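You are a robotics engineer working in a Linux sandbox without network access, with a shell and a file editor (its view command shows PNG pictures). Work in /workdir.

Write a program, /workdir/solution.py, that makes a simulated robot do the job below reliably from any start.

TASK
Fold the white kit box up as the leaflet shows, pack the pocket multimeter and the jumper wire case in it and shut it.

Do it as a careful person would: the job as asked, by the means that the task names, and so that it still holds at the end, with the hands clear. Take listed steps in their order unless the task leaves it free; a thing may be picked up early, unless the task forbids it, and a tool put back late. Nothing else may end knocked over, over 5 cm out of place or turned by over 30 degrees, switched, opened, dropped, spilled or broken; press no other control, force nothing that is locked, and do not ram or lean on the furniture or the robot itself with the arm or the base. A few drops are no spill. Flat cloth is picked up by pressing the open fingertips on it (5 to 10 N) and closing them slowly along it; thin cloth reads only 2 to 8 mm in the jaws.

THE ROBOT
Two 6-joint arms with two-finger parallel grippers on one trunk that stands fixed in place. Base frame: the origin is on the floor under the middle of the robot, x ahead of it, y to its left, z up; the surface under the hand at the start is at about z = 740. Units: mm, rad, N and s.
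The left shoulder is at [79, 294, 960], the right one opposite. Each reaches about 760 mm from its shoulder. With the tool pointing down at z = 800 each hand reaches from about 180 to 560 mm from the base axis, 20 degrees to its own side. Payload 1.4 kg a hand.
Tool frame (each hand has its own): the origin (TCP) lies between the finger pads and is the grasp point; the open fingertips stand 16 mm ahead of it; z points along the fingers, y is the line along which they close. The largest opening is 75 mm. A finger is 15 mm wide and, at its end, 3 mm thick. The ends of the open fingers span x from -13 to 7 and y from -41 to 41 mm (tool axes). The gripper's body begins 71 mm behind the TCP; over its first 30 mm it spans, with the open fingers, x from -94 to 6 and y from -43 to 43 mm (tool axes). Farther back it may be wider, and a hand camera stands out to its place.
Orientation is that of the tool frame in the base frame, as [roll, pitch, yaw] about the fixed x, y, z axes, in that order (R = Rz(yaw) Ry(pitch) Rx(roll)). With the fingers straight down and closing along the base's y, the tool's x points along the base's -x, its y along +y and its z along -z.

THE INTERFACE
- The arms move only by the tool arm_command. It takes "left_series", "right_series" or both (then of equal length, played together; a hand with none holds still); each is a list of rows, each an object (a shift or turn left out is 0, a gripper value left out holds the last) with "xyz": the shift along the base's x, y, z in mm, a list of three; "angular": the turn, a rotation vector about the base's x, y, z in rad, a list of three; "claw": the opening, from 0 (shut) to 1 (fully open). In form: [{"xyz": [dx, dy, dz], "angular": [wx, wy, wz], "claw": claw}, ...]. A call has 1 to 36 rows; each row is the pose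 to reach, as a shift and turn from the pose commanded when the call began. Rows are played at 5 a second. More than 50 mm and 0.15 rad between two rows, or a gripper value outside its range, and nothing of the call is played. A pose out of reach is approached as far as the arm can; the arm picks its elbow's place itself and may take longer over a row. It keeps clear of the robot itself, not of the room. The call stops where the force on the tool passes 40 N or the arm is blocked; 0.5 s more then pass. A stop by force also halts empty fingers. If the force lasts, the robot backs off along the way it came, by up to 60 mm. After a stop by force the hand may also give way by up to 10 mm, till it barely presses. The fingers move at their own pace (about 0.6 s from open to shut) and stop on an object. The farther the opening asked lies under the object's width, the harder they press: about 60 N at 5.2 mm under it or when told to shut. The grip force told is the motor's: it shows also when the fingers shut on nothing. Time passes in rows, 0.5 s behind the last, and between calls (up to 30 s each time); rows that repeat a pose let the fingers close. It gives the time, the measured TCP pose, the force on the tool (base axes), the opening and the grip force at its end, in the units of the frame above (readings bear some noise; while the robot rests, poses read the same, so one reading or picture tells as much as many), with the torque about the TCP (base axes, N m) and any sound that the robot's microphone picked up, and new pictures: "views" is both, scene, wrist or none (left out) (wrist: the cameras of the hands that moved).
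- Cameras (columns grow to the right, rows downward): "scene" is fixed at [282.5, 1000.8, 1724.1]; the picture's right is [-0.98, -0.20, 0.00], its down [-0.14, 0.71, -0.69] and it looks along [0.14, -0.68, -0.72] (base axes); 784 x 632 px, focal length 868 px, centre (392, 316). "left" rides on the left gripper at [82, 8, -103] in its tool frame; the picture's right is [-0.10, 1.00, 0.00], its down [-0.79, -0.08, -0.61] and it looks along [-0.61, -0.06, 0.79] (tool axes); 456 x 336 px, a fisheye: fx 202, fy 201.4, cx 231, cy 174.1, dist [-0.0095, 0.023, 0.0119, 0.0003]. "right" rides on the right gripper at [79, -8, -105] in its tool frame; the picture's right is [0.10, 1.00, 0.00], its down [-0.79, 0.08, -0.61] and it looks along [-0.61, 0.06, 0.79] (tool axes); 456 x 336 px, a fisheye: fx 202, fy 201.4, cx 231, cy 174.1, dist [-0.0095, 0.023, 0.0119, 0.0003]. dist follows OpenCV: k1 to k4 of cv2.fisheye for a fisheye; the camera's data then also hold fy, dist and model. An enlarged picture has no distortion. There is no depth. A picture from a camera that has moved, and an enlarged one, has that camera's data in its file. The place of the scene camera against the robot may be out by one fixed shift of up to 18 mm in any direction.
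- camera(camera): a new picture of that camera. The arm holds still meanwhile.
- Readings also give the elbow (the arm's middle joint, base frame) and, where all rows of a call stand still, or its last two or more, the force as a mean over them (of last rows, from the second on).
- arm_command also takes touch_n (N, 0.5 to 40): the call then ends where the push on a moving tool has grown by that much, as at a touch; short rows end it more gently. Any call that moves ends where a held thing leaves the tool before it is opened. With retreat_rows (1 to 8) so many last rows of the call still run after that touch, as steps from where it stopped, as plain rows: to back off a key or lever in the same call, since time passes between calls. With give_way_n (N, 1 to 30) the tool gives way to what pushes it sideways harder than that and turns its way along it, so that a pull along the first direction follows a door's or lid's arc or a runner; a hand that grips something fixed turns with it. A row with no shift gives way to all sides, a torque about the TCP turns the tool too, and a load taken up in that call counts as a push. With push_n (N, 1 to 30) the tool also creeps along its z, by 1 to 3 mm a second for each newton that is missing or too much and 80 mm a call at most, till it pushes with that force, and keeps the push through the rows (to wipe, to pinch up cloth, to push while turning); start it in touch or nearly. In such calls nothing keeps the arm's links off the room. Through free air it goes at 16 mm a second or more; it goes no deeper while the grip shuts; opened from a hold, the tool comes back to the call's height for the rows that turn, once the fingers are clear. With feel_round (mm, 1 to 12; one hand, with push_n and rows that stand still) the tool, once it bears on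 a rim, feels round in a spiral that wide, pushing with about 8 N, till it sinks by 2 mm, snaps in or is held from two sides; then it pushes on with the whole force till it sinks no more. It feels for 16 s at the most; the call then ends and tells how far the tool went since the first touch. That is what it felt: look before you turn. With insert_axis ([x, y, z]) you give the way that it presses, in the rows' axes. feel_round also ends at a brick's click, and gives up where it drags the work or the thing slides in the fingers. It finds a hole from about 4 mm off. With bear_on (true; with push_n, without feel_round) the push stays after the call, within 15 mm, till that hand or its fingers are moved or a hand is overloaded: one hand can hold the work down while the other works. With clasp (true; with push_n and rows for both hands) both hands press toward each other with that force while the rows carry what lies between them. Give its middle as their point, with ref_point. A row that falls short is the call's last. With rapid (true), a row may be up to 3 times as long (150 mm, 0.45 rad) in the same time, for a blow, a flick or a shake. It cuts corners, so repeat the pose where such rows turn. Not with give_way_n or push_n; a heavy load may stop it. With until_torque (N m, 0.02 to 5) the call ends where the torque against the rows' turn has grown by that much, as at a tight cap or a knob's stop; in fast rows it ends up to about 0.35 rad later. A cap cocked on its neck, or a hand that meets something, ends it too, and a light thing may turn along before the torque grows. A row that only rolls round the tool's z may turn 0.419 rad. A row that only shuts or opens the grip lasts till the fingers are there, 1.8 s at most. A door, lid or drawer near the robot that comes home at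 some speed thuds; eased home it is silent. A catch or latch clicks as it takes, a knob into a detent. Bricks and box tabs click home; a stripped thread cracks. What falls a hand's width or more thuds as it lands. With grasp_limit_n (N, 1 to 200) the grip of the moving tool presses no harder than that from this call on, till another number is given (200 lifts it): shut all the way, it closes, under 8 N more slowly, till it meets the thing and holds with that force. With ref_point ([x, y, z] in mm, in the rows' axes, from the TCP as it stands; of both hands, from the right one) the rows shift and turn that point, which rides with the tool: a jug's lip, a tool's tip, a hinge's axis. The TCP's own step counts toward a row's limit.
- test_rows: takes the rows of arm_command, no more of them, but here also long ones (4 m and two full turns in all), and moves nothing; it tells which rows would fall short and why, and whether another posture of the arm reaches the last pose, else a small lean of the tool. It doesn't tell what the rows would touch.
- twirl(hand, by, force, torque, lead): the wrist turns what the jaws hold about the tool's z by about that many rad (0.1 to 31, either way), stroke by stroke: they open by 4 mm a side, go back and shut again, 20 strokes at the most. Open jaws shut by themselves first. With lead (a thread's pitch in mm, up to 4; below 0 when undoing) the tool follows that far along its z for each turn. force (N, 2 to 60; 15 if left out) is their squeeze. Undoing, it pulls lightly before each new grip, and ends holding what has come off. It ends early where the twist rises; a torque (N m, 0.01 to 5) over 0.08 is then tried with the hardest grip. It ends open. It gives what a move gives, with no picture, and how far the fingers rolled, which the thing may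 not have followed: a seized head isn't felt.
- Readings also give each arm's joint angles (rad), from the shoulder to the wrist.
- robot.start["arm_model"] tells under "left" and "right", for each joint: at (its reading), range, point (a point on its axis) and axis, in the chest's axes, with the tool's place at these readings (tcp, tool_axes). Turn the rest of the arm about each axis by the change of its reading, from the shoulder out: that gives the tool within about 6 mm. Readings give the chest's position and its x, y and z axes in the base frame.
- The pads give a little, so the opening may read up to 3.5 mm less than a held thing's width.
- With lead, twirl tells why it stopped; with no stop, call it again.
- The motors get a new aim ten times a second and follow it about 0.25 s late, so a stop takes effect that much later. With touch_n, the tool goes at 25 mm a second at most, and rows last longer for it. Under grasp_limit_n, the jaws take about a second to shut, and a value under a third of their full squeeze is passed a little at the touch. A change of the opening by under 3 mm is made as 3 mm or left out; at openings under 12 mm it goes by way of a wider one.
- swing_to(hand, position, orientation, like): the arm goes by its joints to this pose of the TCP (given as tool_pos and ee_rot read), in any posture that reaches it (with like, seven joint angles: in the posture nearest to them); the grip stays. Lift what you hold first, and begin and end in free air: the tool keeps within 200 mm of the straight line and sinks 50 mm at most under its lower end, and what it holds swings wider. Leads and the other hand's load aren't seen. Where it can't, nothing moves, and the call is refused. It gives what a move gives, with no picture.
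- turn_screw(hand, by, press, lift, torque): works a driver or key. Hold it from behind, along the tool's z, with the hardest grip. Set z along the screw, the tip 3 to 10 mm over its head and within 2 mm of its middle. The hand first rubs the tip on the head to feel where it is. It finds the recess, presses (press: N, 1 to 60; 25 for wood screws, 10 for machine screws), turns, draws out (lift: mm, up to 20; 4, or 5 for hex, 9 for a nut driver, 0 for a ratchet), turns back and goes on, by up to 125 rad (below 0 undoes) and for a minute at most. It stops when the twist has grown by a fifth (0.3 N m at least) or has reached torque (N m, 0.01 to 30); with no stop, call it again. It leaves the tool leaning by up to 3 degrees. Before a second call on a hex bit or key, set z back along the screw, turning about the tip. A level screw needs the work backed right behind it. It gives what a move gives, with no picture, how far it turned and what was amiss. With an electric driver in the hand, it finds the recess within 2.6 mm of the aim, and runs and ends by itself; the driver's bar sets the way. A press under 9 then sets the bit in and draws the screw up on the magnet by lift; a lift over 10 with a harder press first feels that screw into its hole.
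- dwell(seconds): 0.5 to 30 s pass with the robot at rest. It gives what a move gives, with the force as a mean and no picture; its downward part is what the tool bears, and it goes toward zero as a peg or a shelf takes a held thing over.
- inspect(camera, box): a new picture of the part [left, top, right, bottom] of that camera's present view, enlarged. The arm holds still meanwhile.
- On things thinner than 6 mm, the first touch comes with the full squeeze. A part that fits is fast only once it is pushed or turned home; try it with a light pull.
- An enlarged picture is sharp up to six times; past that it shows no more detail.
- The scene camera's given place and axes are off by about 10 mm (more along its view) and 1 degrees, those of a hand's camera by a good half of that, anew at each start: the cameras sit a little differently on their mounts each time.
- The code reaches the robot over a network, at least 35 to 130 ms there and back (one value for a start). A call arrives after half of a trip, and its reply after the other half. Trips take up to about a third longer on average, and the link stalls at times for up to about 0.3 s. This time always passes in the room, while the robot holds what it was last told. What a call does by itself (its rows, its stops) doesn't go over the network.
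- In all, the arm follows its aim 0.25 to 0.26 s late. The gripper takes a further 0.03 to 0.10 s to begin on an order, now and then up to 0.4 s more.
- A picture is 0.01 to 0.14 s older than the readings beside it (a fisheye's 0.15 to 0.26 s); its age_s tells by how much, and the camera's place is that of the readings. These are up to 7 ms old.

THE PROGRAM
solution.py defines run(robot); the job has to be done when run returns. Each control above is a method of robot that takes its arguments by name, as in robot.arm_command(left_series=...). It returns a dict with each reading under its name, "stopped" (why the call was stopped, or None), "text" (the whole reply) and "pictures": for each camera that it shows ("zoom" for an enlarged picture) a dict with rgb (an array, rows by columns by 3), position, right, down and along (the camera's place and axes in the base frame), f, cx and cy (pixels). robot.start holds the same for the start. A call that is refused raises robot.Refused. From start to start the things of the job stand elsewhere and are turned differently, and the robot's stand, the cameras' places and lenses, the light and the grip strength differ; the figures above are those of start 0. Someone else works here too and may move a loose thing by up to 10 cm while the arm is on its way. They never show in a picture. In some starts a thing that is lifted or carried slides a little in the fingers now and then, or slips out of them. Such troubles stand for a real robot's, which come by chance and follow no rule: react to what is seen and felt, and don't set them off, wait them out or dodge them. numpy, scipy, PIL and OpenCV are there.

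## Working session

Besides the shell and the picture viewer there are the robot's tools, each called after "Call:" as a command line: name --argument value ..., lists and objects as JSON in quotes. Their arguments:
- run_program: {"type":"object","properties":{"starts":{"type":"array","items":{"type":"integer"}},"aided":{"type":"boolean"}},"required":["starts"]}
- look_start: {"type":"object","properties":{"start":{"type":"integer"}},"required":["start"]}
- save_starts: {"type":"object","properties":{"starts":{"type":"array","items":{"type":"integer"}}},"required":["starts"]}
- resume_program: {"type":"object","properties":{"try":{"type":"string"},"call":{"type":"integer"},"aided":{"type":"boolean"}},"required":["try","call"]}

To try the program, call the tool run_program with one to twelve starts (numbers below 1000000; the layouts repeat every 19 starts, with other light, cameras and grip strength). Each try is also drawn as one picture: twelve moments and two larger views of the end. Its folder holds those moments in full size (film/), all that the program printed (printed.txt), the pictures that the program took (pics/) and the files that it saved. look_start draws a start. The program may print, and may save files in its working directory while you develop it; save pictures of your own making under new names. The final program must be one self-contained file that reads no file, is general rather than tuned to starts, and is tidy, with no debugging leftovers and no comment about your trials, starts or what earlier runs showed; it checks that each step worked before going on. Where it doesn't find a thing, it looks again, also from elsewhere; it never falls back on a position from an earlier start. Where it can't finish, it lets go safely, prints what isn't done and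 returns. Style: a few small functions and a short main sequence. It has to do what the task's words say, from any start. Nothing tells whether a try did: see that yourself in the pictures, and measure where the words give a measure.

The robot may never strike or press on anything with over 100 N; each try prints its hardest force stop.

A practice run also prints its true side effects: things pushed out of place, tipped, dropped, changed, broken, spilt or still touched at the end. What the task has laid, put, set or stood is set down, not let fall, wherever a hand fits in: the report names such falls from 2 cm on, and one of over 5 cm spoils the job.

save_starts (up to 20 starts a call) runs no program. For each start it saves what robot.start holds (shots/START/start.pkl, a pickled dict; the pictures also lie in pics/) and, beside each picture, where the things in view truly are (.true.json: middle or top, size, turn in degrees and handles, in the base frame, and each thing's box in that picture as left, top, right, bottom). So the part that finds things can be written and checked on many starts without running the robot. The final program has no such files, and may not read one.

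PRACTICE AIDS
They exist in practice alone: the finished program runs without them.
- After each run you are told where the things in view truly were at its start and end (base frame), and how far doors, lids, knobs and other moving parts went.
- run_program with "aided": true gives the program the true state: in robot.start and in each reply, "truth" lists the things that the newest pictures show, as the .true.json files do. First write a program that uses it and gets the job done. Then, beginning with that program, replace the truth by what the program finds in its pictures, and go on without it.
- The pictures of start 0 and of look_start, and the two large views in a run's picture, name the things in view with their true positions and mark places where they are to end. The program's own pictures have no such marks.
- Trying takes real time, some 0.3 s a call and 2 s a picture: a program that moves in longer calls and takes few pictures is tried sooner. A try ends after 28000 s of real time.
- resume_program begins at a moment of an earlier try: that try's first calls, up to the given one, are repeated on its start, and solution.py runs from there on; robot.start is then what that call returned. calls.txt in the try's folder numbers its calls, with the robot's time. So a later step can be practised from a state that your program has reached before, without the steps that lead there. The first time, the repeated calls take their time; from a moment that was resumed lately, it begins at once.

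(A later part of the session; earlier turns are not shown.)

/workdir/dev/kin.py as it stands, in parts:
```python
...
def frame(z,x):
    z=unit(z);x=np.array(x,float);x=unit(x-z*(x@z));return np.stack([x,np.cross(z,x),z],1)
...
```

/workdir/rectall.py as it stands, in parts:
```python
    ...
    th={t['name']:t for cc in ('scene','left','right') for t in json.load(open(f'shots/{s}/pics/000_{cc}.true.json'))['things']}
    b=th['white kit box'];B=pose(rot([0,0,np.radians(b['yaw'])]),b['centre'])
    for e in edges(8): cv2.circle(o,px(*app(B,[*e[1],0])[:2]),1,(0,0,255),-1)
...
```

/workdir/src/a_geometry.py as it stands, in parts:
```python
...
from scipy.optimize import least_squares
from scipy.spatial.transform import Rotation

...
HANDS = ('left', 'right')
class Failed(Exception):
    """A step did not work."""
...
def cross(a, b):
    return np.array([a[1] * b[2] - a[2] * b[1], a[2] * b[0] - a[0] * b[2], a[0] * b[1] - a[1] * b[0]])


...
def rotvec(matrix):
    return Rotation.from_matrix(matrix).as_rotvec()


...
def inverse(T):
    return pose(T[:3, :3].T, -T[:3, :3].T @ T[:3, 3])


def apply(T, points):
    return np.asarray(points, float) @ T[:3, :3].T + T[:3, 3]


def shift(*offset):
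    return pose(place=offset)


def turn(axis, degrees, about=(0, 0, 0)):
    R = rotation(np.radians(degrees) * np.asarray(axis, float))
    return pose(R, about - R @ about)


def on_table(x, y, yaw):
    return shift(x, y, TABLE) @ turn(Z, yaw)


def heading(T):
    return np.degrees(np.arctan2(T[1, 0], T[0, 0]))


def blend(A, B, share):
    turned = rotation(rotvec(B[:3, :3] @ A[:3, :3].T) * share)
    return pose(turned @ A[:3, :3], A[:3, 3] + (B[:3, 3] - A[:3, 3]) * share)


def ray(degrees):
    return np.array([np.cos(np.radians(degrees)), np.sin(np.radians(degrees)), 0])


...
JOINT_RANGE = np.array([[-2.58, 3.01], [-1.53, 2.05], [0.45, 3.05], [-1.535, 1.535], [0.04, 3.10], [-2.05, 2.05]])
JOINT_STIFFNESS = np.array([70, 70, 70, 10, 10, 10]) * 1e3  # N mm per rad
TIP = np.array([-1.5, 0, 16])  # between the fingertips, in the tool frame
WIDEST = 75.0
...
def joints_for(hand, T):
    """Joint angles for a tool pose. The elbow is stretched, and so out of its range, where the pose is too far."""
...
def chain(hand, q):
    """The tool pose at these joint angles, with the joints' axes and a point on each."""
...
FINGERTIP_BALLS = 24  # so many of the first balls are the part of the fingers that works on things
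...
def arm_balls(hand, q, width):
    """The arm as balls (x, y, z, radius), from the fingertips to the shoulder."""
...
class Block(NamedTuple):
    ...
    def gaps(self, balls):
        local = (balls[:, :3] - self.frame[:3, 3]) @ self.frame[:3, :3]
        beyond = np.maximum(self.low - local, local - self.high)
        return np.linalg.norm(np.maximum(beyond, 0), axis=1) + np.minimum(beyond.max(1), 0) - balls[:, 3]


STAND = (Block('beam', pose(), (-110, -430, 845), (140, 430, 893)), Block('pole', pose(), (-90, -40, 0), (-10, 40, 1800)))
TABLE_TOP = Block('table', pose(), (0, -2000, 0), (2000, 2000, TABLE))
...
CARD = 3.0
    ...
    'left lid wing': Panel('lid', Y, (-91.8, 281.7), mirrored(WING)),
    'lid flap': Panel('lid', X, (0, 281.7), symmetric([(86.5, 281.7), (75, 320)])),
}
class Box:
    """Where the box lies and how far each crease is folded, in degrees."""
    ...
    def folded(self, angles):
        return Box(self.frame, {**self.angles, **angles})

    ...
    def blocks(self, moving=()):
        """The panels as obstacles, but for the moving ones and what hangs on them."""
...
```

```bash
cd /workdir/src; cat > b_motion.py <<'E'


# ---------------------------------------------------------------- moving

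class Step(NamedTuple):
    """Where a hand is truly to be, how wide open, and with what force it is to push there."""
    pose: np.ndarray
    width: float
    force: np.ndarray = np.zeros(3)
    at: np.ndarray = TIP

    def moved(self, offset):
        return self._replace(pose=shift(*offset) @ self.pose)

    def back(self, distance):
        return Step(self.pose @ shift(0, 0, -distance), self.width)

    def toward(self, other, share):
        return Step(blend(self.pose, other.pose, share),
                    *(a + (b - a) * share for a, b in zip(self[1:], other[1:])))


def parked(hand):
    return Step(chain(hand, np.array([-0.6, 0.0, 1.55, 1.3, np.pi / 2, 0]))[0], WIDEST)


def stride(A, B, pace):
    """How many rows it takes from one pose to the next at so many mm a row."""
    angle = np.linalg.norm(rotvec(B[:3, :3] @ A[:3, :3].T))
    return max(np.linalg.norm(B[:3, 3] - A[:3, 3]), 310 * angle) / pace


class Arm:
    def __init__(self, hand, reply):
        self.hand = hand
        self.offsets = np.zeros(6)  # true joint angles less those read
        self.read(reply)
        self.command = self.reading
        self.step = Step(self.reading, WIDEST)

    def read(self, reply):
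        turned = Rotation.from_euler('xyz', reply[self.hand + '_ee_rot']).as_matrix()
        self.reading = pose(turned, reply[self.hand + '_tool_pos'])
        self.width = reply[self.hand + '_gripper_width']

    @property
    def pose(self):
        return chain(self.hand, joints_for(self.hand, self.reading) + self.offsets)[0]

    def aim(self, step):
        """The joint angles to command so that the soft arm rests at the step's pose under the step's force."""
        q = joints_for(self.hand, step.pose)
        T, axes, points = chain(self.hand, q)
        torques = np.cross(axes, apply(T, step.at) - points) @ step.force
        return q - self.offsets + torques / JOINT_STIFFNESS


class Rig:
    """The robot's two arms and what they must keep clear of."""

    def __init__(self, robot):
        self.robot = robot
        self.arms = {hand: Arm(hand, robot.start) for hand in HANDS}
        self.box = None
        self.things = {}

    def note(self, reply):
        for arm in self.arms.values():
            arm.read(reply)
        self.reply = reply
        return reply

    def wait(self, seconds):
        self.note(self.robot.dwell(seconds=seconds))

    def play(self, hand, steps, pace=10, rest=0, **options):
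        """Lead a hand through the steps. Tells whether it got to the end without a stop."""
        arm, rows = self.arms[hand], []
        last, last_aim = arm.step, arm.command
        for step in steps:
            aim = chain(hand, arm.aim(step))[0]
            count = int(max(stride(last.pose, step.pose, pace), stride(last_aim, aim, min(3 * pace, 36)))) + 1
            rows += [last.toward(step, (i + 1) / count) for i in range(count)]
            last, last_aim = step, aim
        rows += [last] * rest
        commands, command = [], arm.command
        for step in rows:
            aim = chain(hand, arm.aim(step))[0]
            count = int(stride(command, aim, 45)) + 1
            commands += [(blend(command, aim, (i + 1) / count), step) for i in range(count)]
            command = aim
        for first in range(0, len(commands), 36):
            part = commands[first:first + 36]
            series = [{'xyz': (T[:3, 3] - arm.command[:3, 3]).tolist(),
                       'angular': rotvec(T[:3, :3] @ arm.command[:3, :3].T).tolist(),
                       'claw': float(np.clip(step.width / WIDEST, 0, 1))} for T, step in part]
            reply = self.note(self.robot.arm_command(**{hand + '_series': series}, **options))
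            arm.command, arm.step = part[-1]
            if reply['stopped'] or 'out of reach' in reply['text']:
                debug('STOP', reply['stopped'], [l for l in reply['text'].split('\n') if 'reach' in l])
                arm.command, arm.step = arm.reading, Step(arm.pose, arm.step.width)
                return False
        return True

    def move(self, hand, steps, **options):
        if not self.play(hand, steps, **options):
            raise Failed(f'the {hand} hand was stopped')

    def grip(self, hand, width, limit=200):
        self.move(hand, [self.arms[hand].step._replace(width=width)], rest=3, grasp_limit_n=limit)
        return self.arms[hand].width

    def clearance(self, hand, steps, box=None, moving=(), working=True, other=None, but=()):
        """The least room, in mm, that the arm has at these steps from its joints' ends and from all around."""
        arm, mate = self.arms[hand], self.arms[HANDS[hand == 'left']]
        other = other or mate.step
        mates = [arm_balls(mate.hand, q, other.width) for q in (joints_for(mate.hand, other.pose), mate.aim(other))]
        postures = [(joints_for(hand, step.pose), arm.aim(step), step.width) for step in steps]
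        angles = np.array([q for true, aim, _ in postures for q in (true, aim)])
        room = {'joints': 150 * np.minimum(angles - JOINT_RANGE[:, 0], JOINT_RANGE[:, 1] - angles).min()}
        if room['joints'] > -10:
            true, aimed = (np.array([arm_balls(hand, p[k], p[2]) for p in postures]) for k in (0, 1))
            bulk = true[:, FINGERTIP_BALLS if working else 0:].reshape(-1, 4)
            for balls, theirs in zip((true, aimed), mates):
                balls, theirs = balls[:, FINGERTIP_BALLS:].reshape(-1, 4), theirs[FINGERTIP_BALLS:]
                apart = cdist(balls[:, :3], theirs[:, :3]) - balls[:, 3:] - theirs[:, 3]
                room['arm'] = min(room.get('arm', 99), apart.min() - 8)
                room['stand'] = min(room.get('stand', 99), *(block.gaps(balls).min() - 12 for block in STAND))
            for block in [TABLE_TOP] + (box or self.box).blocks(moving):
                room[block.name] = 2 * block.gaps(bulk).min()
            for name, block in self.things.items():
                if name not in but:
                    room[name] = block.gaps(true.reshape(-1, 4)).min() - 8
        self.tightest = min(room, key=room.get)
        return room[self.tightest]

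    def travel(self, hand, goal, but=()):
        """Bring a hand to a step through free air, by the lowest way that has room enough."""
        start = self.arms[hand].step._replace(force=np.zeros(3))
        ends = min(self.clearance(hand, [start, goal], working=False, but=but), 16)
        home = joints_for(hand, parked(hand).pose)
        ways = []
        for lift, homeward in itertools.product((0, 50, 100, 150), (0, 0.3, 0.6, 1)):
            a, b = (joints_for(hand, step.moved(lift * Z).pose) for step in (start, goal))
            middle = (a + b) / 2 * (1 - homeward) + home * homeward
            arc = [a + (middle - a) * s for s in np.arange(6) / 6] + [middle + (b - middle) * s for s in np.arange(7) / 6]
            way = [Step(chain(hand, q)[0], goal.width) for q in arc]
            way = [start.moved(lift / 2 * Z)] + way + [goal.moved(lift / 2 * Z), goal]
            ways.append((lift + 200 * homeward, way))
        best = None
        for _, way in sorted(ways, key=lambda w: w[0]):
            room = self.clearance(hand, way, working=False, but=but)
            if best is None or room > best[0]:
                best = room, way, self.tightest
            if room > ends - 2:
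                break
        if best[0] < 5: debug('travel', hand, best[0], best[2])
        self.move(hand, thinned([start] + best[1], 40), pace=42)

    def park(self, hand):
        if stride(self.arms[hand].step.pose, parked(hand).pose, 10) > 1:
            self.travel(hand, parked(hand))


def thinned(steps, pace):
    """The steps after the first, without those that lie less than a row apart."""
    kept = steps[:1]
    for step, following in zip(steps[1:], steps[2:]):
        if stride(kept[-1].pose, following.pose, pace) > 1:
            kept.append(step)
    return kept[1:] + steps[-1:]


def best_of(what, options, room_of):
    """The option that leaves the most room, less what it costs. Options are pairs of cost and choice."""
    best = (-np.inf, None, None)
    for cost, option in sorted(options, key=lambda pair: pair[0]):
        if 20 - cost <= best[0]:
            break
        room = min(room_of(option), 20)
        if room - cost > best[0]:
            best = room - cost, room, option
    debug('plan', what, best[1:], room_of(best[2]), RIG[0].tightest)
    if best[1] < -2:
        raise Failed(f'no room to {what}')
    return best[2]
E
sed -i 's/^from scipy.spatial.transform import Rotation/from scipy.spatial.distance import cdist\nfrom scipy.spatial.transform import Rotation/' a_geometry.py
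cat > d_folding.py <<'E'


# ---------------------------------------------------------------- folding

class Grasp(NamedTuple):
    """A way to come at a panel: with which hand, where along its crease, and slanted how far along it."""
    hand: str
    along: float
    skew: float

    def step(self, crease, point, lean, width, finger=0, force=np.zeros(3)):
        """The fingers parallel to a panel folded by lean, with a fingertip (1 inner, -1 outer, 0 both) at the point."""
        out, slant = ray(lean), ray(self.skew)
        z = -out * slant[0] + Z * slant[1]
        x = -np.copysign(1, self.skew) * (out * slant[1] + Z * slant[0])
        axes = np.array([x, cross(z, x), z]).T
        tip = np.array([5, finger * width / 2 * (axes[:, 1] @ ray(lean + 90)), 16])
        return Step(crease @ pose(axes, point + self.along * Z - axes @ tip), width, force, tip)

    def astride(self, crease, angle, radius, width, force=np.zeros(3)):
        return self.step(crease, radius * ray(angle), angle, width, force=force)


def grasps(hands, alongs, skews):
    middle = np.mean(alongs)
    return [(abs(skew) / 8 + abs(along - middle) / 30, Grasp(hand, along, sign * (skew + 0.01)))
            for hand in hands for along in alongs for skew in skews for sign in (1, -1)]


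def other(hand):
    return HANDS[hand == 'left']


def nip(rig, name, depth, alongs, hands=HANDS, inset=14):
    """Raise a flat panel's edge off the table: one finger pins the card inside the crease, the other lifts the edge."""
    crease = rig.box.crease(name)
    width = min(depth + inset + 6, WIDEST)
    pin = np.array([-inset, CARD / 2, 0])

    def steps(grasp):
        down = grasp.step(crease, pin, 87.2, width, 1)
        pressed = [down._replace(force=-force * Z, at=down.at * (1, share, 1)) for force, share in ((8, 0.3), (21, 0.75))]
        rocked = [grasp.step(crease, pin, lean, width - 6, 1, -21 * Z)._replace(width=0) for lean in (100, 110, 119)]
        return [down.back(50), down.back(10), down] + pressed, rocked

    grasp = best_of('raise the ' + name, grasps(hands, alongs, (0, 12, 24)), lambda g: rig.clearance(
        g.hand, [s._replace(width=width) for s in sum(steps(g), [])], other=parked(other(g.hand))))
    hand, (down, rocked) = grasp.hand, steps(grasp)
    rig.park(other(hand))
    rig.travel(hand, down[0])
    rig.move(hand, down[1:], pace=10)
    rig.grip(hand, 0, limit=10)
    rig.move(hand, rocked, pace=14, rest=6)
    peek(rig, 'rocked', hand)
    rig.grip(hand, width)
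    free = Step(rocked[-1].pose, width)
    rig.move(hand, [free, free.moved(50 * Z)], pace=20)


def bend(rig, name, depth, alongs, hands=HANDS, peak=148):
    """Take a raised panel between the jaws and crease it far enough over that it springs back to about upright."""
    crease, now = rig.box.crease(name), rig.box.angles[name]
    down = -2 * Z

    def steps(grasp):
        first = [grasp.step(crease, 23 * ray(now) + 1.5 * ray(now + 90), 68, 36, 1)]
        first = [first[0].back(55), first[0].back(12), first[0].back(1)]
        return first, [grasp.astride(crease, angle, radius, 3, down) for angle, radius in (
            (68, 26), (100, 26), (68, 20), (110, 20), (peak, 20), (88, 20))]

    grasp = best_of('bend the ' + name, grasps(hands, alongs, (0, 15, 25, 35, 45)), lambda g: rig.clearance(
        g.hand, sum(steps(g), []), moving=[name], other=parked(other(g.hand))))
    hand = grasp.hand

    def swing(start, end, radius):
        angles = np.linspace(start, end, 1 + int(abs(end - start) / 10))
        rig.move(hand, [grasp.astride(crease, angle, radius, 0, down) for angle in angles], pace=25, rest=1)

    first = steps(grasp)[0]
    rig.park(other(hand))
    rig.travel(hand, first[0])
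    rig.move(hand, first[1:], pace=12, rest=1)
    rig.move(hand, [grasp.astride(crease, 68, 26, 0, down)], pace=8, rest=4, grasp_limit_n=200)
    peek(rig, 'gripped', hand)
    swing(68, 105, 28)
    rig.wait(4)
    swing(105, 66, 28)
    rig.grip(hand, 20)
    rig.move(hand, [grasp.astride(crease, 66, 20, 20)], rest=1)
    rig.grip(hand, 0)
    peek(rig, 'deep', hand)
    swing(66, peak, 20)
    rig.wait(8)
    peek(rig, 'peak', hand)
    swing(peak, 87, 20)
    rig.grip(hand, 30)
    rig.move(hand, [rig.arms[hand].step.back(60)], pace=20)
E
cat > ../dev/aid.py <<'E'
# development harness: builds the namespace from src/*.py, with truth-based beliefs
import glob,pickle,os,json
for f in sorted(glob.glob('/workdir/src/*.py')): exec(compile(open(f).read(),f,'exec'))
np.set_printoptions(suppress=True,precision=1,linewidth=200)
RIG=[None]
def fmt(a):
    if isinstance(a,(float,np.floating)): return round(float(a),1)
    if isinstance(a,tuple): return tuple(fmt(x) for x in a)
    if isinstance(a,dict): return {k:fmt(v) for k,v in a.items()}
    return a
def debug(*a): print(*[fmt(x) for x in a],flush=True)
TRUTH={}
def true_box(reply):
    for t in reply.get('truth') or []: TRUTH[t['name'].replace('white kit box','').strip() or 'base']=t
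    new={t['name'].replace('white kit box','').strip() or 'base':t for t in reply.get('truth') or []}
    ang={k:t['now'] for k,t in TRUTH.items() if 'now' in t}
    b=TRUTH['base']; x0=np.r_[b['centre'][:2],b['yaw']]
    flat=Box(pose(),ang)
    loc=[];tgt=[]
    for k,t in new.items():
        if 'pivot' in t:
            a=flat.crease(k); loc.append((a[:3,3],a[:3,2])); tgt.append(t['pivot'])
    def res(x):
        B=on_table(*x); out=[x[:2]-x0[:2],[(x[2]-x0[2])*.7]]
        for (p,a),t in zip(loc,tgt): out.append(np.cross(apply(B,p)-t,B[:3,:3]@a))
        return np.concatenate(out)
    x=least_squares(res,x0).x
    return Box(on_table(*x),ang)
SHORT=lambda k:''.join(w[0] for w in k.split())+('' if k!='lid flap' else 'p')
def show(box): return f"box {box.frame[0,3]:.1f},{box.frame[1,3]:.1f},{heading(box.frame):.1f} z{TRUTH['base']['centre'][2]} t{TRUTH['base']['tilt']} "+' '.join(f'{SHORT(k)}={v:.0f}' for k,v in box.angles.items() if abs(v)>1)
def peek(rig,tag,hand=None,cam='scene'):
    r=rig.robot.camera(camera=cam); box=true_box(r)
    s=''
    if hand:
        a=rig.arms[hand]; e=inverse(box.frame)[:3,:3]@(apply(a.pose,a.step.at)-apply(a.step.pose,a.step.at))
        s=f" | {hand} tip {apply(inverse(box.frame)@a.pose,a.step.at)} err {e} w {a.width} F {rig.reply[hand+'_contact_force']}"
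    debug(f"[{r['time_s']}]",tag,show(box)+s)
    return box
def see(rig,tag=''): rig.box=peek(rig,tag)
def save(rig,name):
    pickle.dump({h:(a.command,tuple(a.step),a.offsets) for h,a in rig.arms.items()},open(f'/workdir/dev/ck_{name}.pkl','wb'))
    rig.robot.dwell(seconds=.5); debug('CHECKPOINT',name)
def start15(robot,name=None):
    rig=Rig(robot); RIG[0]=rig; rig.reply=robot.start
    for h,o in (('left',[0.04,0.5,-0.45,0.28,-0.65,-5.03]),('right',[-1.16,2.22,-2.56,3.6,0.17,-3.37])):
        a=rig.arms[h]; a.offsets=np.radians(o); a.step=Step(a.pose,a.width)
    if name:
        for h,(c,s,o) in pickle.load(open(f'/workdir/dev/ck_{name}.pkl','rb')).items(): rig.arms[h].command=c; rig.arms[h].step=Step(*s)
    rig.things['leaflet']=Block('leaflet',on_table(635,175,11)@turn(Y,27),(0,-210,0),(150,210,297))
    see(rig,'start')
    return rig
E
cat > ../solution.py <<'E'
exec(open('/workdir/dev/aid.py').read())
def run(robot):
    rig=start15(robot)
    for h in HANDS: rig.park(h)
    for name in ('left side','right side'):
        nip(rig,name,47,(-50,-25,0,25,50)); see(rig,'nipped')
        bend(rig,name,47,(-50,-25,0,25,50)); see(rig,'bent')
    save(rig,'sides')
E
cat > ../dev/fake.py <<'E'
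# offline stand-in for the robot: follows commands exactly
exec(open('/workdir/dev/aid.py').read())
class Fake:
    def __init__(s,n=15):
        s.start=pickle.load(open(f'/workdir/shots/{n}/start.pkl','rb')); s.r=dict(s.start); s.n=n; s.rows=0; s.calls=0
        s.r['truth']=json.load(open(f'/workdir/shots/{n}/pics/000_scene.true.json'))['things']
    def arm_command(s,**k):
        s.calls+=1
        for h in HANDS:
            if h+'_series' in k:
                r=k[h+'_series'][-1]; s.rows+=len(k[h+'_series'])
                s.r[h+'_tool_pos']=np.array(s.r[h+'_tool_pos'])+r['xyz']
                s.r[h+'_ee_rot']=(Rotation.from_rotvec(r['angular'])*Rotation.from_euler('xyz',s.r[h+'_ee_rot'])).as_euler('xyz')
                s.r[h+'_gripper_width']=max(2,r['claw']*75)
        return s.r
    def dwell(s,**k): return s.r
    def camera(s,**k): return s.r
E
cd ..; python - <<'E'
exec(open('/workdir/dev/fake.py').read())
import time
f=Fake(); rig=start15(f); t=time.time()
for h in HANDS: rig.park(h)
for name in ('left side','right side'):
    nip(rig,name,47,(-50,-25,0,25,50)); rig.box=rig.box.folded({name:18})
    bend(rig,name,47,(-50,-25,0,25,50)); rig.box=rig.box.folded({name:86})
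print(time.time()-t,f.rows,f.calls)
E
```

```text
[0.0] start box 408.2,105.2,4.7 z741.0 t0 
plan raise the left side (20, ('left', 0, -0.0)) 53.9 base
[0.0] rocked box 408.2,105.2,4.7 z741.0 t0  | left tip [-64.3 -14.1 -53.3] err [ 18.3 -14.1 -56.3] w 2 F [0.2, -0.5, 0.2]
plan bend the left side (1.5, ('left', -50, -35.0)) 1.5 joints
[0.0] gripped box 408.2,105.2,4.7 z741.0 t0  | left tip [-113.7  -41.2   16.9] err [-7.4  8.8 -8.7] w 2 F [0.2, -0.5, 0.2]
[0.0] deep box 408.2,105.2,4.7 z741.0 t0  | left tip [-104.7  -50.    19.8] err [-0. -0. -0.] w 2 F [0.2, -0.5, 0.2]
[0.0] peak box 408.2,105.2,4.7 z741.0 t0  | left tip [-77.7 -47.8   2.1] err [  2.    2.2 -10. ] w 2 F [0.2, -0.5, 0.2]
plan raise the right side (20, ('left', 0, 12.0)) 50.6 stand
[0.0] rocked box 408.2,105.2,4.7 z741.0 t0  | left tip [-24.   51.3 -75.6] err [-106.6   51.3  -78.6] w 2 F [0.2, -0.5, 0.2]
plan bend the right side (-32.0, ('right', 0, -0.0)) -32.0 jointsTraceback (most recent call last):
  File "<stdin>", line 7, in <module>
  File "/workdir/src/d_folding.py", line 71, in bend
    grasp = best_of('bend the ' + name, grasps(hands, alongs, (0, 15, 25, 35, 45)), lambda g: rig.clearance(
        g.hand, sum(steps(g), []), moving=[name], other=parked(other(g.hand))))
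  File "/workdir/src/b_motion.py", line 185, in best_of
    raise Failed(f'no room to {what}')
Failed: no room to bend the right side
```

```bash
cd /workdir; cat > dev/scan.py <<'E'
exec(open('/workdir/dev/fake.py').read())
f=Fake(); rig=start15(f)
for a in rig.arms.values(): a.offsets*=0
debug=lambda *a:None
def steps(grasp,crease,l0,peak=148,now=18):
    down=-2*Z
    first = [grasp.step(crease, 23 * ray(now) + 1.5 * ray(now + 90), l0, 36, 1)]
    first = [first[0].back(45), first[0].back(1)]
    return first+[grasp.astride(crease, angle, radius, 3, down) for angle, radius in ((l0, 26), (110, 20), (peak, 20))]
for name,l0 in (('left side',68),('left side',78),('right side',68),('right side',78)):
  for yaw in (0,):
    print(name,l0,yaw)
    for x in (300,330,360,390,420):
        row=''
        for y in (0,60,120,180,240):
            rig.box=Box(on_table(x,y,yaw),{name:18}); rig.things={'leaflet':Block('leaflet',on_table(max(510,x+170),200,0)@turn(Y,27),(0,-300,0),(150,300,297))}
            c=rig.box.crease(name)
            r=[(min(20,rig.clearance(g.hand,steps(g,c,l0),moving=[name],other=parked(other(g.hand)))),rig.tightest,g) for _,g in grasps(HANDS,(-50,0,50),(0,20,30,40,50))]
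            b=max(r,key=lambda t:t[0]-abs(t[2].skew)/8)
            row+=f'{b[0]:4.0f} {b[1][:6]:6} {b[2].hand[0]}{b[2].along:4}{b[2].skew:4.0f} | '
        print(x,row)
E
time python dev/scan.py
```

```text
[0.0] start box 408.2,105.2,4.7 z741.0 t0 
left side 68 0
300  -16 joints l  50  -0 |  -12 joints l   0  -0 |  -15 joints l -50 -40 |  -15 joints l   0 -20 |  -20 joints l -50 -20 | 
330  -17 joints l -50 -20 |  -16 joints l  50  -0 |  -13 joints l   0  -0 |  -10 joints l -50  -0 |  -14 joints l -50 -20 | 
360  -13 joints l  50 -20 |  -12 joints l   0 -20 |  -14 joints l  50 -30 |  -18 joints l  50   0 |  -14 joints l  50   0 | 
390   -0 stand  l  50 -40 |   -0 stand  r   0  40 |   -0 stand  l -50 -40 |   -6 joints l   0 -40 |   -8 joints l -50 -40 | 
420  -11 joints l   0 -40 |  -11 joints l -50 -40 |  -10 table  r -50  50 |  -10 table  r -50  50 |  -22 joints l -50 -50 | 
left side 78 0
300  -16 joints l  50  -0 |  -12 joints l   0  -0 |  -18 joints l  50 -30 |  -21 joints l  50   0 |  -10 joints l  50  -0 | 
330  -17 joints l -50 -20 |  -16 joints l  50  -0 |  -13 joints l   0  -0 |  -10 joints l -50  -0 |  -10 joints l -50 -30 | 
360   -3 stand  l   0 -30 |   -3 stand  l   0 -30 |   -4 stand  l  50 -20 |   -2 joints l  50   0 |   -2 joints l   0   0 | 
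390   16 joints r -50  40 |   20 table  r -50  40 |   20 table  r -50  40 |    2 joints l -50 -40 |   -8 joints l -50 -40 | 
420   -7 table  r -50  50 |   -7 table  r -50  50 |   -7 table  r -50  50 |   -7 table  r -50  50 |  -22 joints l -50 -50 | 
right side 68 0
300   -3 leafle l  50  40 |   -2 joints r -50 -40 |   -1 leafle r  50 -40 |  -10 table  r  50 -50 |  -12 joints l -50 -40 | 
330  -13 joints l -50  30 |  -17 joints l -50  40 |  -17 joints l -50  -0 |  -15 joints l   0  -0 |  -11 joints l -50  -0 | 
360  -11 leafle r  50 -50 |  -31 joints r -50  -0 |  -22 joints l -50  50 |  -31 joints r -50  -0 |  -31 joints r -50  -0 | 
390  -31 joints l  50   0 |  -31 joints r -50  -0 |  -31 joints r -50  -0 |  -31 joints r -50  -0 |  -31 joints r -50  -0 | 
420  -31 joints l  50   0 |  -31 joints r -50  -0 |  -31 joints r -50  -0 |  -31 joints r -50  -0 |  -31 joints r -50  -0 | 
right side 78 0
300    4 stand  l  50  40 |    5 stand  l -50   0 |    9 stand  l  50   0 |   11 stand  r  50 -40 |   -8 stand  l  50   0 | 
330    6 leafle l  50  30 |   12 leafle r -50 -40 |    8 leafle r  50 -40 |   -8 leafle l  50   0 |  -10 leafle l  50   0 | 
360   -5 leafle l  50  40 |   -4 leafle r   0 -40 |   -7 table  r  50 -50 |   -7 table  r  50 -50 |  -11 joints l -50 -40 | 
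390   -7 table  r  50 -50 |  -12 leafle r  50 -50 |  -12 joints l   0  30 |  -14 joints l -50  -0 |  -13 joints l   0  -0 | 
420  -31 joints l -50   0 |  -31 joints l -50   0 |  -31 joints l -50   0 |  -31 joints l -50   0 |  -31 joints l -50   0 | 
real	0m8.676s
user	0m8.828s
sys	0m0.047s
```

```bash
cd /workdir; python - <<'E'
s=open('dev/scan.py').read()
s=s.replace("for name,l0 in (('left side',68),('left side',78),('right side',68),('right side',78)):","for name,l0,pk in (('left side',75,125),('left side',82,135),('right side',75,125),('right side',82,135),('right side',90,135)):")
s=s.replace("steps(g,c,l0)","steps(g,c,l0,pk)").replace("print(name,l0,yaw)","print(name,l0,pk)").replace("(0,20,30,40,50)","(0,10,20,30,40)").replace("(0,60,120,180,240)","(-40,30,100,170,240)")
open('dev/scan.py','w').write(s)
E
time python dev/scan.py
```

```text
[0.0] start box 408.2,105.2,4.7 z741.0 t0 
left side 75 125
300  -17 joints l -50  -0 |  -12 joints l  50 -40 |  -15 joints l  50 -30 |  -22 joints l  50 -20 |  -12 joints l   0 -10 | 
330  -31 joints l -50  -0 |  -31 joints r  50   0 |  -10 joints l   0 -40 |  -13 joints l  50   0 |  -11 joints l  50   0 | 
360   -7 stand  r -50   0 |   -7 stand  l   0  -0 |   -7 stand  l  50  -0 |   -7 stand  l   0  -0 |   -7 stand  l -50   0 | 
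390   20 stand  r -50   0 |   20 stand  l  50  -0 |   20 stand  l   0  -0 |   20 stand  l -50  -0 |   20 stand  l -50  -0 | 
420   20 joints r -50  10 |   20 joints l  50 -10 |   20 joints l  50  -0 |   20 joints l   0  -0 |   20 joints l -50   0 | 
left side 82 135
300  -39 stand  l  50  -0 |  -39 stand  l -50  -0 |  -19 joints r -50   0 |  -10 joints l  50   0 |  -11 joints l  50 -10 | 
330  -14 joints r  50   0 |  -21 stand  l  50  -0 |  -21 stand  l -50  -0 |  -21 stand  l -50  -0 |  -12 joints l   0 -40 | 
360    8 joints r -50   0 |    7 stand  l   0 -10 |    9 stand  l   0  -0 |    9 stand  l -50  -0 |    9 stand  l -50  -0 | 
390   20 joints r -50  20 |   20 joints l   0 -20 |   20 joints l -50 -20 |   20 joints l  50   0 |   20 joints l   0   0 | 
420   20 joints l  50 -30 |   20 joints l -50 -30 |   20 joints l -50 -30 |   20 joints l -50 -30 |   20 joints l -50 -40 | 
right side 75 125
300   19 leafle r -50 -20 |   20 leafle l  50  30 |   20 leafle r  50 -30 |   20 leafle r  50 -40 |    6 leafle l  50   0 | 
330   13 leafle r  50 -40 |   -2 leafle r -50 -40 |   -0 leafle r   0 -40 |  -13 joints l   0 -20 |  -21 leafle l  50   0 | 
360    4 leafle r  50 -40 |  -18 leafle r   0 -40 |  -24 leafle l  50  30 |  -20 joints l -50   0 |  -16 joints l -50 -30 | 
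390  -31 joints l -50   0 |  -31 joints l -50   0 |  -31 joints l -50   0 |  -31 joints l -50   0 |  -31 joints l -50   0 | 
420  -31 joints l -50   0 |  -31 joints l -50   0 |  -31 joints l -50   0 |  -31 joints l -50   0 |  -31 joints l -50   0 | 
right side 82 135
300   20 leafle r  50  -0 |   20 leafle l -50   0 |   20 leafle l -50   0 |   20 leafle l -50   0 |   20 stand  l -50   0 | 
330   16 leafle l -50  20 |   16 leafle l  50  20 |   16 leafle r  50 -30 |   16 leafle r  50 -40 |    5 leafle l  50  10 | 
360    7 leafle r -50 -30 |    7 leafle r   0 -30 |    7 leafle r  50 -40 |   -1 leafle l  50  10 |   -4 leafle l  50  10 | 
390    7 leafle r  50 -40 |    6 joints r   0 -40 |    2 leafle l  50  30 |   -1 leafle l  50  20 |   -4 leafle l  50  10 | 
420  -31 joints l -50   0 |  -31 joints l -50   0 |  -17 joints l -50  40 |  -14 joints l  50  40 |  -31 joints l -50   0 | 
right side 90 135
300   20 leafle l -50   0 |   20 leafle l -50   0 |   20 stand  l -50   0 |   20 stand  l -50   0 |   20 stand  l -50   0 | 
330   18 leafle r   0  -0 |   18 leafle l   0   0 |   18 leafle l -50   0 |   18 leafle l   0   0 |   18 leafle l  50   0 | 
360    9 leafle r  50  -0 |    9 leafle l -50   0 |    9 leafle l -50   0 |    9 leafle l -50   0 |    9 leafle l  50   0 | 
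390    9 leafle r  50   0 |    9 joints l -50  -0 |    9 leafle l -50   0 |    9 leafle l  50  -0 |    9 leafle l -50   0 | 
420    9 leafle r  50   0 |    9 leafle l -50  20 |    9 leafle l -50  -0 |    9 leafle l -50  -0 |    9 leafle l  50   0 | 
real	0m13.248s
user	0m13.289s
sys	0m0.060s
```

```bash
cd /workdir && ls && ls runs | tail -5 && cat solution.py && cat src/a_geometry.py
```

```text
all_scene.png
dev
geo.py
last.sh
m.png
m2.png
mont.py
pics
rect.png
rect.py
rectall.py
runs
shots
solution.py
src
start0
015_start15
016_start15
017_start15
018_start15
019_start15
exec(open('/workdir/dev/aid.py').read())
def run(robot):
    rig=start15(robot)
    for h in HANDS: rig.park(h)
    for name in ('left side','right side'):
        nip(rig,name,47,(-50,-25,0,25,50)); see(rig,'nipped')
        bend(rig,name,47,(-50,-25,0,25,50)); see(rig,'bent')
    save(rig,'sides')
import itertools
from typing import NamedTuple

import cv2
import numpy as np
from scipy.ndimage import map_coordinates
from scipy.optimize import least_squares
from scipy.spatial.distance import cdist
from scipy.spatial.transform import Rotation

X, Y, Z = np.eye(3)
TABLE = 740.0
HANDS = ('left', 'right')


class Failed(Exception):
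    """A step did not work."""


# ---------------------------------------------------------------- poses

def unit(v):
    return np.asarray(v, float) / np.linalg.norm(v)


def cross(a, b):
    return np.array([a[1] * b[2] - a[2] * b[1], a[2] * b[0] - a[0] * b[2], a[0] * b[1] - a[1] * b[0]])


def rotation(vector):
    return cv2.Rodrigues(np.asarray(vector, float))[0]


def rotvec(matrix):
    return Rotation.from_matrix(matrix).as_rotvec()


def pose(axes=np.eye(3), place=(0, 0, 0)):
    T = np.eye(4)
    T[:3, :3], T[:3, 3] = axes, place
    return T


def inverse(T):
    return pose(T[:3, :3].T, -T[:3, :3].T @ T[:3, 3])


def apply(T, points):
    return np.asarray(points, float) @ T[:3, :3].T + T[:3, 3]


def shift(*offset):
    return pose(place=offset)


def turn(axis, degrees, about=(0, 0, 0)):
    R = rotation(np.radians(degrees) * np.asarray(axis, float))
    return pose(R, about - R @ about)


def on_table(x, y, yaw):
    return shift(x, y, TABLE) @ turn(Z, yaw)


def heading(T):
    return np.degrees(np.arctan2(T[1, 0], T[0, 0]))


def blend(A, B, share):
    turned = rotation(rotvec(B[:3, :3] @ A[:3, :3].T) * share)
    return pose(turned @ A[:3, :3], A[:3, 3] + (B[:3, 3] - A[:3, 3]) * share)


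def ray(degrees):
    return np.array([np.cos(np.radians(degrees)), np.sin(np.radians(degrees)), 0])


# ---------------------------------------------------------------- the arms

SIDE = {'left': 1, 'right': -1}
UPPER_ARM, FOREARM, FOREARM_BEND, WRIST_LINK, HAND_LENGTH, HAND_OFFSET = 264.0, 252.2, 0.2402, 74.1, 166.0, 44.5
JOINT_RANGE = np.array([[-2.58, 3.01], [-1.53, 2.05], [0.45, 3.05], [-1.535, 1.535], [0.04, 3.10], [-2.05, 2.05]])
JOINT_STIFFNESS = np.array([70, 70, 70, 10, 10, 10]) * 1e3  # N mm per rad
TIP = np.array([-1.5, 0, 16])  # between the fingertips, in the tool frame
WIDEST = 75.0


def shoulder(hand):
    return np.array([60, 300 * SIDE[hand], 960.0])


def joints_for(hand, T):
    """Joint angles for a tool pose. The elbow is stretched, and so out of its range, where the pose is too far."""
    x, z = T[:3, 0], T[:3, 2]
    wrist = T[:3, 3] - HAND_LENGTH * z - HAND_OFFSET * x - shoulder(hand)
    outward = unit(wrist * (1, 1, 0))
    across = cross(Z, outward)
    link = unit(z - (z @ across) * across)
    fore = wrist - WRIST_LINK * link
    reach, height = fore @ outward - 20, fore[2]
    cosine = (reach ** 2 + height ** 2 - UPPER_ARM ** 2 - FOREARM ** 2) / (2 * UPPER_ARM * FOREARM)
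    elbow = np.arccos(np.clip(cosine, -1, 1))
    lift = np.arctan2(reach, height) - np.arctan2(FOREARM * np.sin(elbow), UPPER_ARM + FOREARM * np.cos(elbow))
    pitch = np.arctan2(link @ outward, link[2]) % (2 * np.pi)
    x0 = cross(across, link)
    return np.array([-SIDE[hand] * np.arctan2(outward[1], outward[0]), lift, elbow + FOREARM_BEND,
                     pitch - lift - elbow - FOREARM_BEND, np.pi / 2 + SIDE[hand] * np.arcsin(z @ across),
                     -SIDE[hand] * np.arctan2(x @ cross(z, x0), x @ x0)])


def chain(hand, q):
    """The tool pose at these joint angles, with the joints' axes and a point on each."""
    side = SIDE[hand]
    outward = np.array([np.cos(q[0]), -side * np.sin(q[0]), 0])
    across = cross(Z, outward)
    upper, fore, link = (outward * np.sin(a) + Z * np.cos(a) for a in (q[1], q[1] + q[2] - FOREARM_BEND, q[1:4].sum()))
    points = shoulder(hand) + np.cumsum(
        [0 * Z, 20 * outward, UPPER_ARM * upper, FOREARM * fore, WRIST_LINK * link, 0 * Z], 0)
    z = link * np.sin(q[4]) - side * across * np.cos(q[4])
    x0 = cross(across, link)
    x = x0 * np.cos(q[5]) - side * cross(z, x0) * np.sin(q[5])
    T = pose(np.array([x, cross(z, x), z]).T, points[5] + HAND_LENGTH * z + HAND_OFFSET * x)
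    return T, np.array([-side * Z, across, across, across, -side * x0, -side * z]), points


FINGER_BALLS = np.array([(x, radius, z, radius) for z, radius, xs in (
    (14.4, 1.6, (-7, -1.5, 4)), (6, 2.6, (-11, -4, 3)), (-3, 3.6, (-16, -7, 2.5)), (-14, 4.8, (-23, -11, 1)),
    (-27, 6.2, (-32, -16, 0)), (-42, 8, (-50, -25, -2)), (-58, 11, (-85, -65, -45, -25, -4))) for x in xs])
HAND_BALLS = np.array([(x, y, -80, 10) for x in (-85, -58, -31, -4) for y in (-34, 0, 34)]
                      + [(-44.5, 0, z, 31) for z in (-112, -140, -170)] + [(-82, 0, -100, 15), (92, 0, -115, 25)]
                      + [(x, 0, -115, 10) for x in (0, 25, 50)])
FINGERTIP_BALLS = 24  # so many of the first balls are the part of the fingers that works on things
GRIPPER_BALLS = 2 * len(FINGER_BALLS) + len(HAND_BALLS)


def arm_balls(hand, q, width):
    """The arm as balls (x, y, z, radius), from the fingertips to the shoulder."""
    T, axes, points = chain(hand, q)
    finger = FINGER_BALLS + (0, width / 2, 0, 0)
    balls = np.vstack([np.hstack([finger, finger * (1, -1, 1, 1)]).reshape(-1, 4), HAND_BALLS])
    balls[:, :3] = apply(T, balls[:, :3])
    motor = SIDE[hand] * axes[4]
    links = [(*points[4] + 42 * motor, 33), (*points[4] + 65 * motor, 33),
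             (*(points[3] + points[4]) / 2 + 38 * motor, 30), (*points[3], 40), (*points[2], 50)]
    links += [(*points[3] + (points[2] - points[3]) * s, 36) for s in (0.16, 0.32, 0.48, 0.64, 0.8)]
    links += [(*points[2] + (points[1] - points[2]) * s, 38) for s in (0.2, 0.4, 0.6)]
    return np.vstack([balls, links])


class Block(NamedTuple):
    name: str
    frame: np.ndarray
    low: tuple
    high: tuple

    def gaps(self, balls):
        local = (balls[:, :3] - self.frame[:3, 3]) @ self.frame[:3, :3]
        beyond = np.maximum(self.low - local, local - self.high)
        return np.linalg.norm(np.maximum(beyond, 0), axis=1) + np.minimum(beyond.max(1), 0) - balls[:, 3]


STAND = (Block('beam', pose(), (-110, -430, 845), (140, 430, 893)), Block('pole', pose(), (-90, -40, 0), (-10, 40, 1800)))
TABLE_TOP = Block('table', pose(), (0, -2000, 0), (2000, 2000, TABLE))


# ---------------------------------------------------------------- the box
# Its frame lies under the middle of the base: y points to the lid, x to the right side.

CARD = 3.0


def mirrored(outline):
    return [(-x, y) for x, y in outline[::-1]]


def symmetric(half):
    return half + mirrored(half)


class Panel(NamedTuple):
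    parent: str
    axis: tuple
    pivot: tuple
    outline: list


SIDE_WALL = [(96.6, -78.2), (143.5, -78.2), (143.5, 78.2), (96.6, 78.2)]
FRONT_EAR = [(98.8, -78.2), (98.8, -137.1), (131.0, -137.1), (141.4, -116.5), (141.4, -78.2)]
BACK_EAR = [(99.5, 78.2), (141.5, 78.2), (141.5, 112.7), (131.2, 132.4), (99.5, 132.4)]
WING = [(91.8, 134.8), (98.3, 136), (106.7, 141.2), (113.6, 149), (122.4, 163.3), (129.9, 178.5), (129.9, 259.9),
        (91.8, 275.3)]
SLOT = [(34.7, -76.8), (70.9, -76.8), (70.9, -72.5), (34.7, -72.5)]
PANELS = {
    'base': Panel(None, None, None, symmetric([(96.6, -81.6), (96.6, 81.6)])),
    'right side': Panel('base', -Y, (96.6, 0), SIDE_WALL),
    'left side': Panel('base', Y, (-96.6, 0), mirrored(SIDE_WALL)),
    'right front ear': Panel('right side', -X, (96.6, -78.2), FRONT_EAR),
    'left front ear': Panel('left side', -X, (-96.6, -78.2), mirrored(FRONT_EAR)),
    'right back ear': Panel('right side', X, (96.6, 78.2), BACK_EAR),
    'left back ear': Panel('left side', X, (-96.6, 78.2), mirrored(BACK_EAR)),
    'front wall': Panel('base', -X, (0, -81.6), symmetric([(97, -128.5), (97, -81.6)])),
    'wall top': Panel('front wall', -X, (0, -128.5), symmetric([(93, -135.3), (93, -128.5)])),
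    'inner wall': Panel('wall top', -X, (0, -135.3), symmetric(
        [(35.5, -179), (37, -182), (69, -182), (70.5, -179), (89.7, -179), (92.8, -135.3)])),
    'back wall': Panel('base', X, (0, 81.6), symmetric([(96.4, 81.6), (96.4, 128.7)])),
    'lid': Panel('back wall', X, (0, 128.7), symmetric([(92.5, 128.7), (92.5, 281.7)])),
    'right lid wing': Panel('lid', -Y, (91.8, 281.7), WING),
    'left lid wing': Panel('lid', Y, (-91.8, 281.7), mirrored(WING)),
    'lid flap': Panel('lid', X, (0, 281.7), symmetric([(86.5, 281.7), (75, 320)])),
}


class Box:
    """Where the box lies and how far each crease is folded, in degrees."""

    def __init__(self, frame, angles=None):
        self.frame = frame
        self.angles = {**dict.fromkeys(list(PANELS)[1:], 0.0), **(angles or {})}
        self.frames = {'base': frame}
        for name, angle in self.angles.items():
            panel = PANELS[name]
            self.frames[name] = self.frames[panel.parent] @ turn(panel.axis, angle, np.r_[panel.pivot, CARD / 2])

    def folded(self, angles):
        return Box(self.frame, {**self.angles, **angles})

    def crease(self, name):
        """A crease's frame: x runs out along the unfolded panel, y is the way it folds, z is its axis."""
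        panel = PANELS[name]
        return self.frames[panel.parent] @ pose(np.array([cross(Z, panel.axis), Z, panel.axis]).T,
                                                (*panel.pivot, CARD / 2))

    def blocks(self, moving=()):
        """The panels as obstacles, but for the moving ones and what hangs on them."""
        left_out, blocks = set(moving), []
        for name, panel in PANELS.items():
            if name in left_out or panel.parent in left_out:
                left_out.add(name)
            else:
                blocks.append(Block(name, self.frames[name], (*np.min(panel.outline, 0), 0),
                                    (*np.max(panel.outline, 0), CARD)))
        return blocks
```

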